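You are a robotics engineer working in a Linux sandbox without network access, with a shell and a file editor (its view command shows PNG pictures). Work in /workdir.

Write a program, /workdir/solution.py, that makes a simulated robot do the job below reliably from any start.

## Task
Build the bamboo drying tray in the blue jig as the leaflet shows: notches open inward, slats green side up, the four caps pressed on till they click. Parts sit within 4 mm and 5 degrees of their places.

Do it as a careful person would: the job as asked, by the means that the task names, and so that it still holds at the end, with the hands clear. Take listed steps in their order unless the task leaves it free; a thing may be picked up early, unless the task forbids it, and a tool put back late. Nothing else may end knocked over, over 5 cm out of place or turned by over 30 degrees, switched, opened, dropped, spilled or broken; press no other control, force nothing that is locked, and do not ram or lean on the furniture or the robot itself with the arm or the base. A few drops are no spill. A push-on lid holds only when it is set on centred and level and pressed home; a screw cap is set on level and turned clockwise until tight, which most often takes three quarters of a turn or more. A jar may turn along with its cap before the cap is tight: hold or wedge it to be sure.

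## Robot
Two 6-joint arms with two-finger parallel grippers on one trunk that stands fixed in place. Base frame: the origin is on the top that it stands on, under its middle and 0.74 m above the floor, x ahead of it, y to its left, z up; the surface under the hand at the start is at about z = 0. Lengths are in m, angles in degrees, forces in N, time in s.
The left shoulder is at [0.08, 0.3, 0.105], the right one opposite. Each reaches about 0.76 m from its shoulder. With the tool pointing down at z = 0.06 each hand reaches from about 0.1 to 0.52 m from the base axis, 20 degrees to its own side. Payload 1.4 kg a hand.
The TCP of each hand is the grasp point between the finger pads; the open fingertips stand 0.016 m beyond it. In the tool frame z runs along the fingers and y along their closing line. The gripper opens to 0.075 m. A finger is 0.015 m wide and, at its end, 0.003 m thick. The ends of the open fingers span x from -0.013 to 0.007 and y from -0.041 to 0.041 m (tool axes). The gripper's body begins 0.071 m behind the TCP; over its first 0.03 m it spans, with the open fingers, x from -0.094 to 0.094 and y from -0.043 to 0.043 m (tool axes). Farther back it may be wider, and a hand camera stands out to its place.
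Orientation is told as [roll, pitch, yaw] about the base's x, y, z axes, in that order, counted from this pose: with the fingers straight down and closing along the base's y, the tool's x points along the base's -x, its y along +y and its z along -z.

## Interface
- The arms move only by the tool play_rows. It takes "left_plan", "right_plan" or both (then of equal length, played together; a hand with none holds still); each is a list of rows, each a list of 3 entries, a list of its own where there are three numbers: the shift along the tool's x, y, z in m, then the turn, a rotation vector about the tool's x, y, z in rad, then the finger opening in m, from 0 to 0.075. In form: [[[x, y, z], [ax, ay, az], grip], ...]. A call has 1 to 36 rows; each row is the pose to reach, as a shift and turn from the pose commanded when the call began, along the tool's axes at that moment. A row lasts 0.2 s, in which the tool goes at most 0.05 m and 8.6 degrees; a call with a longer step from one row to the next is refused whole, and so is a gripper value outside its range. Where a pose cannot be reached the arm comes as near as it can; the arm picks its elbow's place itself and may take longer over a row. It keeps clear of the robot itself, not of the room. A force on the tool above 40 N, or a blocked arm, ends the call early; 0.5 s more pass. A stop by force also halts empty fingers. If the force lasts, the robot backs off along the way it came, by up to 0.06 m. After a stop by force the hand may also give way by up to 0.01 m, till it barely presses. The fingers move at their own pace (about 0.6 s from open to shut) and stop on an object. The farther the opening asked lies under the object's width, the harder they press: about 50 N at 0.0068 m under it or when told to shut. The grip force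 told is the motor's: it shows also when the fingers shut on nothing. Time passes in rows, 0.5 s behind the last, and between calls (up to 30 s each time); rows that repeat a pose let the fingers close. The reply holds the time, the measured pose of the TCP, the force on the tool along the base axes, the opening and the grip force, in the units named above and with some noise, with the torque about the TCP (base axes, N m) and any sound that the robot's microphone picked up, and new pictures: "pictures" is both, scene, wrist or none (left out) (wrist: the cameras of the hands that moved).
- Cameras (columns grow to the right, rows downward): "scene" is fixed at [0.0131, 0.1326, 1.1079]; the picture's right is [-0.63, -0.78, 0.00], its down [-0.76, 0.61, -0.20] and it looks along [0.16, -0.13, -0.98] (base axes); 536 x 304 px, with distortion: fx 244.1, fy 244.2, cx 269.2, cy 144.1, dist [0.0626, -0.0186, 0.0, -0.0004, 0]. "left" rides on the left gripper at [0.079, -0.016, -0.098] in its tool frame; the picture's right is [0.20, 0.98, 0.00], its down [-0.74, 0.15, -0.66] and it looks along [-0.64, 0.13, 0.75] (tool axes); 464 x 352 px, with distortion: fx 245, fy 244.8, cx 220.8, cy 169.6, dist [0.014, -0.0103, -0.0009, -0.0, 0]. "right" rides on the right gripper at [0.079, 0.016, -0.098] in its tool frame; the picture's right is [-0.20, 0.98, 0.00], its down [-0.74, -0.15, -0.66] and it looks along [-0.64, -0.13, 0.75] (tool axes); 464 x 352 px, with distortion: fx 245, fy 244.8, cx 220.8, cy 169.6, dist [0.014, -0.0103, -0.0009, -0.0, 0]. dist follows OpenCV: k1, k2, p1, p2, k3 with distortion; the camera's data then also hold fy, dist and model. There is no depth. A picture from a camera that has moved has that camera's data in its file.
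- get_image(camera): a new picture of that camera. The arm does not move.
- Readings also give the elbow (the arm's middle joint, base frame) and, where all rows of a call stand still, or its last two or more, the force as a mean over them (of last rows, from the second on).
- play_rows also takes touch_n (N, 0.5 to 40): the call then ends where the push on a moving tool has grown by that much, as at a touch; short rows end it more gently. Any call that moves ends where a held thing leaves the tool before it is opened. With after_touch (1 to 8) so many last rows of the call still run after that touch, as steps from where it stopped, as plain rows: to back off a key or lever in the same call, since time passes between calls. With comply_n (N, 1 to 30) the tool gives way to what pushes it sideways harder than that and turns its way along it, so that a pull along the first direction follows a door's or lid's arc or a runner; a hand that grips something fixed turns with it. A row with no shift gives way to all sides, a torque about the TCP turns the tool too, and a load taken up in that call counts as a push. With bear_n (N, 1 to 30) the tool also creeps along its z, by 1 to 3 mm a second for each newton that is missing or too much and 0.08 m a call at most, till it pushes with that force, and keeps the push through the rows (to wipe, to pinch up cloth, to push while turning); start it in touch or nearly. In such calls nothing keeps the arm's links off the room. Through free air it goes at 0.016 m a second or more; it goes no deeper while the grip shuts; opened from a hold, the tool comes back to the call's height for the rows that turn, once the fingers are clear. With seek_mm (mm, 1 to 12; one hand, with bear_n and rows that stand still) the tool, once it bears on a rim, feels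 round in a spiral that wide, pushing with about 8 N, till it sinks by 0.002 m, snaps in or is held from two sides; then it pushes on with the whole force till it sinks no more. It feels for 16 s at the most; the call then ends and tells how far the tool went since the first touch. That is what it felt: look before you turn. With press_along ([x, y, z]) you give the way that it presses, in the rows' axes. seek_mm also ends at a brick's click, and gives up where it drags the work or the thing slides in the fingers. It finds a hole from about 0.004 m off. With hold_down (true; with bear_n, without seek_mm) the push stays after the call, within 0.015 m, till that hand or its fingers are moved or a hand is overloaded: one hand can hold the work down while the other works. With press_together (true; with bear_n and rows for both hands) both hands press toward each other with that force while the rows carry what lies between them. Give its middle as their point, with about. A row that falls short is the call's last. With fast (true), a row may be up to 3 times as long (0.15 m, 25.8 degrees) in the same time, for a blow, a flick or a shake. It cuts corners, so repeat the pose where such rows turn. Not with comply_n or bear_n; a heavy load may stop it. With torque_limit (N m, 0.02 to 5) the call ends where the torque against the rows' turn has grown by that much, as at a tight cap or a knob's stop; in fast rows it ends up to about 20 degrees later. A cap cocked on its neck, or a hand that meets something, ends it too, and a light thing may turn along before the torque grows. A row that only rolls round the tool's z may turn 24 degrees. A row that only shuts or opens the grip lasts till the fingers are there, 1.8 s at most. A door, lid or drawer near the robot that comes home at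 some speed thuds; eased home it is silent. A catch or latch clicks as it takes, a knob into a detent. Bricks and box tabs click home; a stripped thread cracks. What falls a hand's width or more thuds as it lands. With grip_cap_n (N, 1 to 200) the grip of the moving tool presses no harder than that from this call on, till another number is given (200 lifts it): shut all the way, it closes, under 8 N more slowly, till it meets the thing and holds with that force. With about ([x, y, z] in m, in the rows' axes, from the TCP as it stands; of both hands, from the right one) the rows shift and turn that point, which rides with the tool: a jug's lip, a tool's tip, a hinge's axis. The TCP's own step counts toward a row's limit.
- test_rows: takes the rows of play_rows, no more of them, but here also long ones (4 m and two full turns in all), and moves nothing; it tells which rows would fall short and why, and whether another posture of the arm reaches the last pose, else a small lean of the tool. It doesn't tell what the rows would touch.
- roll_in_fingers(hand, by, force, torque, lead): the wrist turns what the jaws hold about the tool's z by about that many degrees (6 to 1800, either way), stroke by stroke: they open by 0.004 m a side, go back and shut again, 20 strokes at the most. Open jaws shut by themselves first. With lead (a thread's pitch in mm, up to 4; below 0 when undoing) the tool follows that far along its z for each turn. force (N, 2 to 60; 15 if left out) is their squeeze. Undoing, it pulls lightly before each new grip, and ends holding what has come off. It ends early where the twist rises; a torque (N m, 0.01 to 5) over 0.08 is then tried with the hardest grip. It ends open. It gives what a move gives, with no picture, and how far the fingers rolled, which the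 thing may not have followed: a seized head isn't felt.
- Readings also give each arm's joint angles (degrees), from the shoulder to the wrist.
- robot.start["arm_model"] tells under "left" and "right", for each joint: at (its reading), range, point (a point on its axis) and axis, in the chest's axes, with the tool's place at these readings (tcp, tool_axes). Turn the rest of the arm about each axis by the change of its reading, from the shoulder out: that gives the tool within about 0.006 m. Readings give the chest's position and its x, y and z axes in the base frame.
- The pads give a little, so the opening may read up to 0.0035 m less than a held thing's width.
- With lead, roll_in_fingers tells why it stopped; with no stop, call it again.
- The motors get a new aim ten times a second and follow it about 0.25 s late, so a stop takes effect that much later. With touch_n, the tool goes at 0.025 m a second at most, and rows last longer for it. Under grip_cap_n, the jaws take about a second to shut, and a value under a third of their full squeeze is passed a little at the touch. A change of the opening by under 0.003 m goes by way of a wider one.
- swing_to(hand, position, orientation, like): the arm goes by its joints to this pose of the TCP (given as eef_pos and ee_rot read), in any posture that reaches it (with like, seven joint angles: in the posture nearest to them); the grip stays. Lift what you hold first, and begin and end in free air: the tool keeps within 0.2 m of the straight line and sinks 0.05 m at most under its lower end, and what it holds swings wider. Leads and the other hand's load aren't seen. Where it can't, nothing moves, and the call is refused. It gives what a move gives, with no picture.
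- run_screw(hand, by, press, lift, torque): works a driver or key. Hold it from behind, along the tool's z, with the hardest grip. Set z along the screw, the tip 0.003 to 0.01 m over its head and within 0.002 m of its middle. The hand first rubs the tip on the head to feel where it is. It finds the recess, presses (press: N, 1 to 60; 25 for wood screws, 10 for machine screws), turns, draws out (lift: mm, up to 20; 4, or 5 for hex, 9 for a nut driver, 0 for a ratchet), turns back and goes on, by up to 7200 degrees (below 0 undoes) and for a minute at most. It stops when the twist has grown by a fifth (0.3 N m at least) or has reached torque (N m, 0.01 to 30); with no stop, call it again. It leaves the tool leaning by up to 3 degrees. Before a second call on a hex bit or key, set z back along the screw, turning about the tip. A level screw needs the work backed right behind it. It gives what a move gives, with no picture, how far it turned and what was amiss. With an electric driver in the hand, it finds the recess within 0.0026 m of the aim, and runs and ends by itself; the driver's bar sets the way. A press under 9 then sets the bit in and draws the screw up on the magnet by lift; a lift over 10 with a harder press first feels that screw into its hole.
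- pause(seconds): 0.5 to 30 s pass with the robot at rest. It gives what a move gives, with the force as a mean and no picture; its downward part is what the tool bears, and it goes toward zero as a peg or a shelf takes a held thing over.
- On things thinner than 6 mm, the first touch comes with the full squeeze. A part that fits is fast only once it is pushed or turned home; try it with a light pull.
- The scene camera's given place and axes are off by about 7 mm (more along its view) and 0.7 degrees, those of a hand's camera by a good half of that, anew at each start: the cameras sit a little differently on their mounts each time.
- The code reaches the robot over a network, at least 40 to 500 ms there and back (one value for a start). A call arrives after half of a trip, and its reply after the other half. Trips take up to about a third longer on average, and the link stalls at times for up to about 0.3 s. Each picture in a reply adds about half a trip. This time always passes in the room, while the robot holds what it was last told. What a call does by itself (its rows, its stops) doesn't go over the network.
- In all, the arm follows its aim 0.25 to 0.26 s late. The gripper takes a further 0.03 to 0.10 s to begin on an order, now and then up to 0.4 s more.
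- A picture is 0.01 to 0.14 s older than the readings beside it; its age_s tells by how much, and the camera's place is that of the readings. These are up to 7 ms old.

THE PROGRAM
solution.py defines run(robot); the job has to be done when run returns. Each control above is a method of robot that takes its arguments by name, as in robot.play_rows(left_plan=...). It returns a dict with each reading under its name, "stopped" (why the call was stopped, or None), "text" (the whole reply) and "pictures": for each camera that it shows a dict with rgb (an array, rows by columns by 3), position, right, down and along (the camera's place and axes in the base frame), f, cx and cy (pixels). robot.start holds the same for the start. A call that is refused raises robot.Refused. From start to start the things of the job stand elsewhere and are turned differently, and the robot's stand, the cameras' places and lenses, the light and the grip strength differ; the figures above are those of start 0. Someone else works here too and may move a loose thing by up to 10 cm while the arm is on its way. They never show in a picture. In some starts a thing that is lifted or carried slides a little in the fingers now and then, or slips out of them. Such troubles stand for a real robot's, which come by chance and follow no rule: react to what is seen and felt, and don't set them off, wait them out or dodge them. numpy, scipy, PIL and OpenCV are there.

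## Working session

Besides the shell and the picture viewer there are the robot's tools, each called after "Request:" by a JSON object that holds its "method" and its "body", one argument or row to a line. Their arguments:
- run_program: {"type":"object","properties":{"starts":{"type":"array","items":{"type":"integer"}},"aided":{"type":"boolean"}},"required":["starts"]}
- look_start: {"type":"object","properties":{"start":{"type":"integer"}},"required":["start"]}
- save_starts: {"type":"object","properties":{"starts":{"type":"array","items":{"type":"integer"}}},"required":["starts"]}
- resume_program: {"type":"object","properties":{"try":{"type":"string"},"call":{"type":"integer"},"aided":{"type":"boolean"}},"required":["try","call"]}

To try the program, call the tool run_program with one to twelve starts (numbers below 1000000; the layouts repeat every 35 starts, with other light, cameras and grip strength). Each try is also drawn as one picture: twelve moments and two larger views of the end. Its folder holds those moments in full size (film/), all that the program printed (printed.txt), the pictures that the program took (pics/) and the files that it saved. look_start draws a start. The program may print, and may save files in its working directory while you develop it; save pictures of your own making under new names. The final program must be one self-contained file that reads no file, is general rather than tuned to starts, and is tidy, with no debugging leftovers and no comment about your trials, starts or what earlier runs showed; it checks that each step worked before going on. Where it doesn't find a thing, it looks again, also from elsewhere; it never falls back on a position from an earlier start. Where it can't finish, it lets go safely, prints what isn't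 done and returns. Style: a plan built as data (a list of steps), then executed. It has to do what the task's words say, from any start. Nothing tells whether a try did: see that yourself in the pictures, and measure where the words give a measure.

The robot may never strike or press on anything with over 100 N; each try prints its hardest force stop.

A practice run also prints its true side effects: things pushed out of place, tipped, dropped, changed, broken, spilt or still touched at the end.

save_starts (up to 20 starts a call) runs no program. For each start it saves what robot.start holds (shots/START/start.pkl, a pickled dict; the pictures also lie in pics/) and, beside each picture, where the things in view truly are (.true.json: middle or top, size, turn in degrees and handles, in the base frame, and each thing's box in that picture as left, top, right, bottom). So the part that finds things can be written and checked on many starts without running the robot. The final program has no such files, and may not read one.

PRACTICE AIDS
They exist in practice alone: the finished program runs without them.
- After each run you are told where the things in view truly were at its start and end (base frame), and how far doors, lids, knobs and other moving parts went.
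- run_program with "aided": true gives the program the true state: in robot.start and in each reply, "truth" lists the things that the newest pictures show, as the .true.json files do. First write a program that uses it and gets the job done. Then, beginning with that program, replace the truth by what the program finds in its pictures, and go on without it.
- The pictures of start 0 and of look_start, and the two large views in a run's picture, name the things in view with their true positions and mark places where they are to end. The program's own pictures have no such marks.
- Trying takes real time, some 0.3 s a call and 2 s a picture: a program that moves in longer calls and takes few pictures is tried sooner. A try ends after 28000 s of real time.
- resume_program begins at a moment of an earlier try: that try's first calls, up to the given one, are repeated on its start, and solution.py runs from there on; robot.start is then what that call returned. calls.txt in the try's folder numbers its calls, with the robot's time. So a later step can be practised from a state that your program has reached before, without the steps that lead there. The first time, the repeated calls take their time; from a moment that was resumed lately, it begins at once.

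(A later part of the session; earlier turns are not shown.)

```bash
cd /workdir; cd dev; (python3 fake.py 19 > ../tmp/f19.txt 2>&1; python3 fake.py 5 slide:3 drop:7:1 mute:17 > ../tmp/f5.txt 2>&1) & cd /workdir; cat src/c_picture.py src/e_chart.py
```

```text
# ---------------------------------------------------------------- pictures

def colours(rgb):
    return np.log(rgb + 6.0) @ np.array([[0.3, 0.5, 0.2], [1, -1, 0], [0.5, 0.5, -1]]).T


def shaded(paint, facing):
    """The colour of a face, given its normal's z."""
    return PAINT[paint] - (0.72 * (1 - np.abs(facing)) * (paint < HOLE))[..., None] * [1, 0, 0]


def unlike(seen, expected, glare=0.0):
    """How far colours are from the expected ones, against their usual spread, if so much glare may wash them out."""
    off, way = (seen - expected) / COLOUR_SPREAD, GLARE / COLOUR_SPREAD
    return np.linalg.norm(off - np.clip(off @ way / (way @ way), 0, glare)[..., None] * way, axis=-1)


class Picture:
    """A picture with its lens and the place of its camera."""

    def __init__(self, data):
        self.image = cv2.GaussianBlur(np.asarray(data["rgb"], np.float32), (0, 0), 0.5)
        self.size = np.array(self.image.shape[1::-1])
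        self.focal = np.array([data["f"], data.get("fy", data["f"])])
        self.centre = np.array([data["cx"], data["cy"]])
        self.lens = np.array(data.get("dist", np.zeros(5)), float)
        u, _, v = np.linalg.svd(np.array([data["right"], data["down"], data["along"]], float).T)
        self.pose = pose(data["position"], u @ v)
        self.tint, self.bodies = np.zeros(3), []

    def distort(self, x):
        k1, k2, p1, p2, k3 = self.lens
        a, b = x[..., :1], x[..., 1:]
        r2 = np.minimum(a * a + b * b, 2.5)
        skew = np.concatenate([2 * p1 * a * b + p2 * (r2 + 2 * a * a), p1 * (r2 + 2 * b * b) + 2 * p2 * a * b], -1)
        return x * (1 + r2 * (k1 + r2 * (k2 + r2 * k3))) + skew

    def local(self, points):
        return (points - self.pose[:3, 3]) @ self.pose[:3, :3]

    def pixels(self, local):
        return self.distort(local[..., :2] / np.maximum(local[..., 2:], 1e-3)) * self.focal + self.centre

    def rays(self, pixels):
        x = seen = (pixels - self.centre) / self.focal
        for _ in range(5):
            x = x + seen - self.distort(x)
        return np.concatenate([x, np.ones_like(x[..., :1])], -1)

    def sample(self, pixels):
        return cv2.remap(self.image, pixels.astype(np.float32), None, cv2.INTER_LINEAR, borderMode=cv2.BORDER_REPLICATE)

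    def cast(self, bodies, rays):
        """What each ray meets: the inverse of its depth, its paint, its normal's z and the body's number."""
        to_camera, axes = inverse(self.pose), self.pose[:3, :3]
        near = np.maximum(-(rays @ axes[2]) / self.pose[2, 3], 0)
        paint, facing, who = np.full(len(rays), TABLE), np.ones(len(rays)), np.full(len(rays), -1)
        x, y = rays[:, 0].copy(), rays[:, 1].copy()
        for number, (shape, T) in enumerate(bodies):
            M = to_camera @ T
            for solid in shape.solids:
                corners = apply(M, solid.corners)
                if corners[:, 2].max() < 0.01:
                    continue
                i = np.arange(len(rays))
                if corners[:, 2].min() > 0.01:
                    outline = corners[:, :2] / corners[:, 2:]
                    low, high = outline.min(0), outline.max(0)
                    i = i[(x > low[0]) & (x < high[0]) & (y > low[1]) & (y < high[1])]
                normals = solid.planes[:, :3] @ M[:3, :3].T
                reach = normals @ M[:3, 3] - solid.planes[:, 3]
                front = reach < 0
                if not len(i) or not front.any():
                    continue
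                crossing = rays[i] @ (normals / reach[:, None]).T
                entry = crossing[:, front].min(1)
                hit = (entry > crossing[:, ~front].max(1)) & (entry > near[i] - 1e-9)
                i = i[hit]
                near[i], paint[i], who[i] = entry[hit], solid.paint, number
                facing[i] = (normals[front] @ axes[2])[crossing[hit][:, front].argmin(1)]
        return near, paint, facing, who

    def balance(self, bodies):
        """Estimates the colour cast from what ought to be in view."""
        pixels = np.mgrid[6:self.size[0]:12, 6:self.size[1]:12].reshape(2, -1).T.astype(float)
        near, paint, _, _ = self.cast(bodies, self.rays(pixels))
        off = colours(self.sample(pixels[None])[0]) - PAINT[paint]
        usable = (paint != HAND) & (near > np.median(near[paint != HAND]) * 0.7)
        for width in (0.35, 0.2, 0.12):
            close = usable & (np.abs(off - self.tint)[:, 1:].max(1) < width)
            if close.sum() > 15:
                self.tint = np.median(off[close], 0)

    def shows(self, number):
        """Where this body would change the picture's colour: the share that does have its colour."""
        bodies, (shape, T) = self.bodies, self.bodies[number]
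        pixels = self.pixels(self.local(apply(T, shape.inside)))
        pixels = pixels[((pixels > 0) & (pixels < self.size - 1)).all(1)]
        if not len(pixels):
            return 0.0
        rays, seen = self.rays(pixels), colours(self.sample(pixels[None])[0]) - self.tint
        new, old = (shaded(*self.cast(some, rays)[1:3]) for some in (bodies, bodies[:number] + bodies[number + 1:]))
        off_new, off_old = unlike(seen, new, 1.0), unlike(seen, old)
        telling = (unlike(new, old) > 2) | (off_new > 4)
        return ((off_new < np.minimum(off_old, 4))[telling].sum() + 4) / (telling.sum() + 8)

    def offset(self, number, form):
        """How far along its length this body has to go to cover just the stretch that shows its colour."""
        shape, T = self.bodies[number]
        count = round(form.length / MM)
        line = np.c_[(np.arange(count + 200) - count / 2 - 99.5) * MM, np.tile([0, shape.inside[0, 2]], (count + 200, 1))]
        local = self.local(apply(T, np.vstack([line + [0, y, 0] for y in (-2.5 * MM, 0, 2.5 * MM)])))
        pixels, depth = self.pixels(local), np.maximum(local[:, 2], MM)
        near, paint, facing, _ = self.cast(self.bodies[:number] + self.bodies[number + 1:], local / depth[:, None])
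        visible = (depth > 0.03) & (near * depth < 1) & ((pixels > 0) & (pixels < self.size - 1)).all(1)
        seen = colours(self.sample(pixels[None])[0]) - self.tint
        telling = np.clip(unlike(seen, shaded(paint, facing)) - unlike(seen, PAINT[form.paint], 1.0), -2, 2) * visible
        shifts = np.arange(-100, 101)
        return shifts[(np.convolve(telling.reshape(3, -1).mean(0), np.ones(count), "valid") - 0.3 * np.abs(shifts)).argmax()] * MM

    def moved_since(self, earlier, pixel):
        """Whether the edges that an earlier picture showed round this pixel have shifted, whatever the light."""
        def edges(picture, size):
            down, right = np.gradient(np.log(cv2.GaussianBlur(picture.image, (0, 0), 0.5) + 6), axis=(0, 1))
            way = ((right + 1j * down) ** 2).mean(2)
            way /= np.abs(way) + 0.05 ** 2
            return cv2.merge([cv2.getRectSubPix(half.astype(np.float32), size, pixel) for half in (way.real, way.imag)])

        match = cv2.matchTemplate(edges(self, (37, 73)), edges(earlier, (25, 45)), cv2.TM_CCORR_NORMED)
        log("   patch", round(float(match.max()), 2), round(float(match[12:17, 4:9].max()), 2), np.unravel_index(match.argmax(), match.shape))
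        return match.max() > match[12:17, 4:9].max() + 0.07


class Edges:
    """Samples of the edges that some bodies ought to show, and the like edges that the picture has nearby."""

    def __init__(self, picture, bodies, wanted):
        self.picture = picture
        rows = np.vstack([self.outline(number, *bodies[number]) for number in wanted])
        body, local, normal = rows[:, 0].astype(int), rows[:, 4:7], rows[:, 9:]
        rays, aside = local / local[:, 2:], np.c_[normal / picture.focal, np.zeros(len(rows))]
        probes = picture.cast(bodies, np.vstack([rays + s * aside for s in (-0.25, 0.25, -1.6, 1.6)]))
        near, paint, facing, who = (a.reshape(4, -1) for a in probes)
        depth = 1 / np.maximum(near, 1e-3)
        expected = shaded(paint, facing) - (depth > local[:, 2] * 1.02 + 3 * MM)[..., None] * [0.2, 0, 0]
        contrast, flank_a, flank_b = np.linalg.norm((expected[[1, 2, 3]] - expected[[0, 0, 1]]) * [1, 3, 3], axis=2)
        own = (who[:2] == body).any(0) & (np.abs(depth[:2].min(0) - local[:, 2]) < 0.4 * MM + 0.012 * local[:, 2])
        finger = np.array([shape.solids[0].paint == HAND for shape, _ in bodies])[body]
        keep = own & (contrast > 0.17) & (flank_a + flank_b < 0.35 * contrast) & (local[:, 2] < 0.5)
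        keep &= np.where(finger, rows[:, 3] > -0.0628, (paint != HAND).all(0))
        self.body, self.point, self.pixel, self.normal = body[keep], rows[keep, 1:4], rows[keep, 7:9], normal[keep]
        self.paint, self.expected = paint[:2, keep], expected[:2, keep]
        self.place = self.quality = None

    def outline(self, number, shape, T):
        picture, samples = self.picture, shape.samples
        M = inverse(picture.pose) @ T
        local, to_eye = apply(M, samples[:, :3]), inverse(M)[:3, 3] - samples[:, :3]
        front1, front2 = (samples[:, 6:9] * to_eye).sum(1) > 0, (samples[:, 9:] * to_eye).sum(1) > 0
        sharp = (samples[:, 6:9] * samples[:, 9:]).sum(1) < 0.8
        pixel = picture.pixels(local)
        i = np.flatnonzero(((front1 != front2) | (front1 & front2 & sharp)) & (local[:, 2] > 0.03)
                           & (pixel > 3).all(1) & (pixel < picture.size - 4).all(1))
        along = picture.pixels(local[i] + samples[i, 3:6] @ M[:3, :3].T) - pixel[i]
        length = np.linalg.norm(along, axis=1) + 1e-9
        spaced = np.diff(np.floor(np.cumsum(np.minimum(length / 2.5, 1))), prepend=0) > 0
        i, along = i[spaced], along[spaced] / length[spaced, None]
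        return np.c_[np.full(len(i), number), samples[i, :3], local[i], pixel[i], -along[:, 1], along[:, 0]]

    def search(self, reach):
        """Finds the best few edges across each sample, judged by the colours on their two sides."""
        offsets = np.arange(-reach - 3, reach + 3.01, 0.5)
        line = self.pixel[:, None] + offsets[:, None] * self.normal[:, None]
        along = (self.normal[:, ::-1] * [1, -1])[:, None]
        rgb = sum(self.picture.sample(line + a * along) for a in (-1, 0, 1)) / 3
        slope = rgb[:, 7:-5] - rgb[:, 5:-7]
        grey = slope.mean(2, keepdims=True)
        strength = np.sqrt(grey[..., 0] ** 2 + 3 * ((slope - grey) ** 2).sum(2))
        sides = colours((rgb[:, 1:-11] + rgb[:, 3:-9]) / 2), colours((rgb[:, 9:-3] + rgb[:, 11:-1]) / 2)
        dim = [1 + 1200 * np.exp(-2 * side[..., 0]) for side in sides]
        wanted, found = (self.expected[1] - self.expected[0])[:, None], sides[1] - sides[0]
        lack = np.abs(wanted[..., 0]) - found[..., 0] * np.sign(wanted[..., 0])
        cost = (lack / np.where(lack > 0, 0.5, 1.5)) ** 2 + ((found - wanted)[..., 1:] ** 2).sum(2) / (
            (0.05 + 0.3 * np.linalg.norm(wanted[..., 1:], axis=2)) * np.maximum(*dim)) ** 2
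        cost += 6 * ((self.paint[0] == self.paint[1])[:, None] & (found[..., 0] * wanted[..., 0] < 0))
        finger = (self.paint == HAND).any(0)
        cost[finger] = (np.minimum(found[..., 0] * np.sign(wanted[..., 0]) - 0.3, 0)[finger] / 0.3) ** 2
        for side, expected, paint, slack in zip(sides, self.expected, self.paint, dim):
            off = (((side - self.picture.tint - expected[:, None])[..., 1:] / [0.09, 0.16]) ** 2).sum(2) / slack ** 2
            cost += np.minimum(off, np.select([paint == TABLE, paint == HOLE], [3 * ~finger, 2], 9)[:, None])
        peak = np.pad((strength[:, 1:-1] > strength[:, :-2]) & (strength[:, 1:-1] >= strength[:, 2:]), ((0, 0), (1, 1)))
        relative = strength / (rgb[:, 6:-6].mean(2) + 15)
        quality = peak * np.exp(-cost / 4) * relative ** 2 / (relative ** 2 + 0.06 ** 2)
        i, j = np.arange(len(quality))[:, None], np.argsort(-quality, axis=1)[:, :5].clip(1, quality.shape[1] - 2)
        a, b, c = strength[i, j - 1], strength[i, j], strength[i, j + 1]
        self.place = offsets[6:-6][j] + np.clip(0.25 * (a - c) / np.minimum(a - 2 * b + c, -1e-6), -0.5, 0.5)
        self.quality = quality[i, j]

    def measure(self, bodies):
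        """How far each sample has moved across its edge (pixels), and how that changes with its body's twist."""
        T = np.array([T for _, T in bodies])[self.body]
        world = apply(T, self.point[:, None])[:, 0]
        local, scale = self.picture.local(world), self.normal * self.picture.focal
        gain = np.c_[scale, -(scale * local[:, :2]).sum(1) / local[:, 2]] / local[:, 2:] @ self.picture.pose[:3, :3].T
        return ((self.picture.pixels(local) - self.pixel) * self.normal).sum(1), np.c_[gain, np.cross(world, gain)]

    def match(self, moved, blur):
        """The way to the matching edge, and how likely it is that there is one."""
        gap = self.place - moved[:, None]
        weight = self.quality * np.exp(-0.5 * (gap / blur[:, None]) ** 2)
        total = weight.sum(1)
        return (weight * gap).sum(1) / (total + 1e-12), total / (total + 0.04)


# ---------------------------------------------------------------- the table seen from above

CELL, CHART_HEIGHT = 2 * MM, 0.011
CORNER, CELLS = np.array([-0.46, -0.64]), (480, 720)
GRID = np.dstack([*(np.indices(CELLS) * CELL + CORNER[:, None, None]), np.full(CELLS, CHART_HEIGHT)])


def cells_of(points):
    index = np.rint((points[..., :2] - CORNER) / CELL).astype(int)
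    return index[..., 0].clip(0, CELLS[0] - 1), index[..., 1].clip(0, CELLS[1] - 1)


def cover(image, points, value):
    """Fills the outline of these points, as seen from above."""
    corners = np.rint((points[:, :2] - CORNER)[:, ::-1] / CELL * 16).astype(np.int32)
    cv2.fillConvexPoly(image, cv2.convexHull(corners), value, shift=4)


def grown(image, by):
    return cv2.dilate(image, cv2.getStructuringElement(cv2.MORPH_ELLIPSE, (2 * round(by / CELL) + 1,) * 2))


def sharpness(picture, clear, cameras, points):
    """Pixels per millimetre with which a camera at these poses sees table points; zero where it does not."""
    local = (points - cameras[..., None, :3, 3]) @ cameras[..., :3, :3]
    pixels = picture.pixels(local)
    u, v = np.moveaxis(np.clip(pixels, 0, picture.size - 1).astype(int), -1, 0)
    seen = (local[..., 2] > 0.02) & (pixels > 2).all(-1) & (pixels < picture.size - 3).all(-1) & clear[v, u]
    return seen * picture.focal[0] * MM * cameras[..., None, 2, 3] / (local ** 2).sum(-1), pixels


def past_fingers(picture, bodies):
    """The pixels of a hand's picture that show the room rather than the hand."""
    pixels = np.mgrid[0:picture.size[1]:4, 0:picture.size[0]:4][::-1].reshape(2, -1).T + 1.5
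    hand = (picture.cast(bodies, picture.rays(pixels))[3] >= 0) | (pixels[:, 1] > picture.centre[1] + 95)
    hand = cv2.dilate(hand.reshape(-(-picture.size[1] // 4), -1).astype(np.uint8), np.ones((3, 3)))
    return cv2.resize(hand, picture.size, interpolation=cv2.INTER_NEAREST) == 0


def past_robot(picture, arms, own=None):
    """The pixels that the trunk and the arms do not hide; of the camera's own arm, the upper arm counts."""
    hidden = np.zeros(picture.size[::-1], np.uint8)
    for arm in arms:
        tool, points, _ = forward(arm.side, arm.q)
        chain = np.vstack([points[0] * [1, 1, 0], points[1:5], apply(tool, [[-0.03, 0, -0.06], [0.07, 0, -0.1]])])
        for chain, radius in ((chain[:3], 0.05), (chain[2:] if arm is not own else TRUNK, 0.07), (TRUNK, 0.055)):
            spots = picture.local(apply(arm.base_pose(), np.linspace(chain[:-1], chain[1:], 20).reshape(-1, 3)))
            spots = spots[spots[:, 2] > 0.4 * np.linalg.norm(spots, axis=1)]
            for pixel, depth in zip(picture.pixels(spots), spots[:, 2]):
                cv2.circle(hidden, pixel.astype(int), int(radius * picture.focal[0] / depth), 1, -1)
    return hidden == 0


class Chart:
    """The colours at some height over the table, cell by cell, each from the picture that shows it best."""

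    def __init__(self, level=0.0):
        self.colour, self.sharp, self.level = np.zeros((*CELLS, 3), np.float32), np.zeros(CELLS, np.float32), level

    def add(self, picture, clear):
        sharp, pixels = sharpness(picture, clear, picture.pose, GRID.reshape(-1, 3) + self.level * UP)
        sharp = sharp.reshape(CELLS)
        colour = colours(picture.sample(pixels.reshape(*CELLS, 2))) - PAINT[TABLE] - picture.tint
        near = (sharp > 0.15) & (np.abs(GRID[..., :2]) < [0.3, 0.45]).all(-1)
        for width in (0.25, 0.12):
            table = near & (np.abs(colour[..., 1:]).max(-1) < width)
            if table.sum() > 500:
                colour -= np.median(colour[table], 0)
        table = ((sharp > 0) & (np.abs(colour[..., 1:]).max(-1) < 0.09)).astype(np.float32)
        light, share = (cv2.blur(a, (41, 41)) for a in (table * colour[..., 0], table))
        colour[..., 0] -= light / (share + 0.02)
        better = sharp > np.maximum(self.sharp, 0.1)
        self.colour[better], self.sharp[better] = colour[better], sharp[better]

    def likeness(self, paint):
        """From 0 to 1: how much more a cell looks like this paint than like the table or any other."""
        like = {p: (1 + unlike(self.colour, PAINT[p] - PAINT[TABLE], 0.6 * (p != TABLE)) ** 2 / 3) ** -3
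                for p in (TABLE, BLUE, BROWN, WOOD, GREEN)}
        return (like[paint] / (sum(like.values()) + 0.002) * (self.sharp > 0)).astype(np.float32)

    def bare(self):
        """Where there is nothing but table, also close by."""
        plain = (self.sharp > 0) & (np.abs(self.colour + [0.1, 0, 0]) < [0.37, 0.09, 0.14]).all(-1)
        return grown(cv2.medianBlur((~plain).astype(np.uint8), 5), 4 * MM) == 0

    def foreign(self):
        """A guess at the height of the pale things that are no part of the job: steep from their rims inward."""
        light, red, yellow = np.moveaxis(self.colour, -1, 0)
        pale = (self.sharp > 0) & (light > 0.35) & (yellow < -0.12) & (red > -0.28)
        pale &= (np.abs(GRID[..., :2]) > [0.2, 0.3]).any(-1) & (GRID[..., 0] > -0.2)
        pale = (cv2.blur(pale.astype(np.float32), (9, 9)) > 0.4).astype(np.uint8)
        for outline in cv2.findContours(grown(pale, 0.02), cv2.RETR_EXTERNAL, cv2.CHAIN_APPROX_SIMPLE)[0]:
            cv2.drawContours(pale, [outline], 0, 1, -1)
        depth = cv2.distanceTransform(pale, cv2.DIST_L2, 3) * CELL - 0.02
        return np.where(depth > 0, np.minimum(0.03 + 3 * depth, 0.3), 0).astype(np.float32)

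    def find(self, form, known=(), centre=(0, 0), radius=1.0):
        """Places round this point that look like a part of this form, the likeliest first."""
        like, unseen = self.likeness(form.paint), (self.sharp == 0).astype(np.float32)
        for part in known:
            outline, under = apply(part.pose, part.form.corners(3 * MM)), part.pose[2, 3] < self.level or part.kind == "jig"
            if part.form.paint == form.paint or not under:
                cover(like, outline, 0.0)
                cover(unseen, outline, float(under))
        layers = like, like + 0.45 * unseen
        length, width = np.rint(form.size[:2] / CELL).astype(int)
        best, yaws = np.zeros(CELLS, np.float32), np.zeros(CELLS)
        middle, side = ((centre - CORNER) / CELL)[::-1], int(min(2 * radius / CELL + length, 900))
        for yaw in range(0, 180, 180 if form.round else 30 if length < 20 else 3 if length < 100 else 2):
            M = cv2.getRotationMatrix2D(middle, -yaw, 1)
            M[:, 2] += side / 2 - middle
            score = fill_score(*(cv2.warpAffine(layer, M, (side, side)) for layer in layers), length, width)
            score = cv2.warpAffine(score, M, CELLS[::-1], flags=cv2.INTER_LINEAR | cv2.WARP_INVERSE_MAP)
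            yaws[score > best] = yaw * DEG
            best = np.maximum(best, score)
        found = []
        while len(found) < 20 and best.max() > 0.25:
            cell = np.unravel_index(best.argmax(), CELLS)
            found.append(flat(*GRID[cell][:2], yaws[cell]))
            cover(best, apply(found[-1], form.corners() * [1.6, 2, 1]), 0.0)
        return found


def fill_score(like, hopeful, length, width):
    """How well a bar along the rows is filled in all its thirds, and not its surroundings."""
    def around(image, rows, columns, axis, distance):
        mean = cv2.blur(image, (max(columns, 1) | 1, max(rows, 1) | 1))
        return np.roll(mean, distance, axis), mean, np.roll(mean, -distance, axis)

    thirds = around(hopeful, length // 3 - 1, width - 2, 0, length // 3)
    left, _, right = around(like, length, 3, 1, width // 2 + 4)
    front, _, back = around(like, 5, width - 2, 0, length // 2 + 5)
    inside = np.minimum(np.minimum.reduce(thirds) * 0.5 + sum(thirds) / 6, 2 * cv2.blur(like, (width | 1, length | 1)))
    return inside - 0.4 * (left + right) - 0.35 * (front + back)
```

```bash
cd /workdir; wc -l tmp/final.py; awk 'length>120' tmp/final.py | wc -l; awk '{print length}' tmp/final.py | sort -n | tail -5; head -5 runs/019_start39/calls.txt | cut -c1-300; ls runs/019_start39/pics | head -5; ls runs/019_start39/pics | wc -l
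```

```text
2166 tmp/final.py
33
130
131
132
134
140
1 2.9 s play_rows
2 6.0 s play_rows
3 6.3 s get_image
4 10.4 s get_image
5 16.2 s play_rows
000_left.json
000_left.png
000_right.json
000_right.png
000_scene.json
488
```

```bash
cd /workdir; awk 'length>120 {print FILENAME":"FNR": "$0}' src/*.py | grep -v ": *log(" 
```

```text
src/c_picture.py:111:         line = np.c_[(np.arange(count + 200) - count / 2 - 99.5) * MM, np.tile([0, shape.inside[0, 2]], (count + 200, 1))]
src/c_picture.py:119:         return shifts[(np.convolve(telling.reshape(3, -1).mean(0), np.ones(count), "valid") - 0.3 * np.abs(shifts)).argmax()] * MM
src/e_chart.py:101:             outline, under = apply(part.pose, part.form.corners(3 * MM)), part.pose[2, 3] < self.level or part.kind == "jig"
src/f_room.py:117:             fitting = 2.5 * hidden + (max(tilt - (15 if form.round else 25), 0) / 10) ** 2 + (max(10 - tilt, 0) / 20) ** 2
src/f_room.py:153:                           + np.clip(1 - gap / 0.015, 0, 1) ** 2 * 3 + NEVER * (gap < MM) + 100 * risk(self.foreign, chosen))
src/f_room.py:175:             swung, halfway = (np.array([T @ about(point, angle * UP) for point in grasps.points]) for angle in (swing, swing / 2))
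src/f_room.py:188:                     crowding[able] += 4 * ((self.room.clearance(poses, outline) < MM) | (risk(self.foreign, poses, outline) > 0))
src/f_room.py:203:             costs[:, able] += NEVER * (fingers < MM) + 3 * np.maximum(1 - self.room.gap(tools[able], BODY_POINTS) / 0.012, 0) ** 2
src/f_room.py:252:                 onward, ways[better], targets[better] = np.minimum(onward, by_spot.min(1)), "lay", spots[by_spot.argmin(1)[better]]
src/f_room.py:283:         rows = np.random.default_rng(0).uniform([0.24, -0.05, 0.16, -180, -15, -180], [0.4, 0.05, 0.22, 180, 15, 180], (5000, 6))
src/f_room.py:285:         places[:, :3, 3], places[:, :3, :3] = rows[:, :3], Rotation.from_euler("xyz", rows[:, 3:], degrees=True).as_matrix()
src/f_room.py:330:         move, T, outline = self.touch("drag", tools, 5 * self.grasps.carry), self.part.pose, self.form.underside() + 5 * MM * UP
src/f_room.py:332:         room = sum(self.room.clearance(np.array([pose(share * way) @ T for way in ways]), outline, 0.03) for share in (0.3, 0.6, 1))
src/g_hand.py:38:             count = max(np.linalg.norm(step[:3]) / 0.035, np.linalg.norm(step[3:]) / (7 * DEG), *abs(q - aims[-1]) / STRIDE)
src/g_hand.py:97:         """Joint angles for this pose, shifted toward the shoulder or else away as far as the arm or things about ask."""
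src/g_hand.py:158:         self.go([q + SHAKE * width * (-1) ** (len(path) - i) for i, (q, width) in enumerate(zip(path, widths))], picture)
src/h_eyes.py:62:                 shifted = part.own_pose(fit.mean) @ pose((offset, 0, 0)), doubt + np.outer(along, along), handicap + 0.02
src/h_eyes.py:176:         return Shot(hand, hand.reply, picture, self.clear[side] & past_robot(picture, self.belief.arms.values(), hand.arm))
src/h_eyes.py:191:                  if all(np.linalg.norm(T[:3, 3] - hand.foot) < 0.76 and T[0, 3] > hand.foot[0] for hand in self.hands.values())]
src/h_eyes.py:232:         chosen.sort(key=lambda view: (self.hands[view[0]].parked, view[0], self.hands[view[0]].arm.joints(view[1])[0][0]))
src/h_eyes.py:241:         shots = self.tour(self.table_points(centre, radius), round(4 + 12 * radius), 0.3 if radius > 0.3 else 0.6, shots)
src/h_eyes.py:246:             guesses = [guess for form, chart in product(forms, charts) for guess in self.guesses(form, chart, centre, radius)]
src/h_eyes.py:273:             if rating > SEEN and self.belief.missing(form.kind) and Room(self.belief, feet=()).clearance(T[None], core)[0] > 0:
src/h_eyes.py:311:         guesses = [(form, T @ flat(0, 0, yaw * DEG)) for form in FORMS[part.kind] for yaw in range(0, 360, 360 if form.round else 45)]
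src/i_job.py:76:             pins = np.vstack([apply(batten.pose, [[-PIN_X, 0, 0], [PIN_X, 0, 0]])[:, :2] for batten in self.placed("batten")])
src/i_job.py:105:         planners = sorted(map(self.planner, first or loose), key=lambda planner: (planner.starts[0] + planner.barred(side) / 200).min())[:2]
src/i_job.py:257:             part.put(clamped(inverse(taker.tool) @ part.pose @ part.form.upright, upright), 6 * IN_HAND, taker.arm, upright)
src/i_job.py:280:             goal = self.nearest_goal(near) @ about(part.form.ends[int(far_is_ahead)], swing * MM / part.form.length * UP)
src/i_job.py:327:         """Turns to a free pin that the held cap has not been tried on, the same batten's first.  Gives the pose there."""
src/i_job.py:332:         for step in sorted(free, key=lambda step: (step.y != self.step.y, bool(self.loose_strip(step)))) * bool(part.firm):
src/i_job.py:350:         """Lets go of a part in its place.  At that height it must then fit the pictures from above and from its side."""
src/i_job.py:393:         eyes.foreign[:] = np.where(chart.sharp > 0.2, np.minimum(chart.foreign(), grown(eyes.foreign, 0.03)), eyes.foreign)
src/i_job.py:429:         return all(self.fit(slot) for slot in dict.fromkeys(self.begun) if (slot.action, slot.kind) == ("fit", step.kind))
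```

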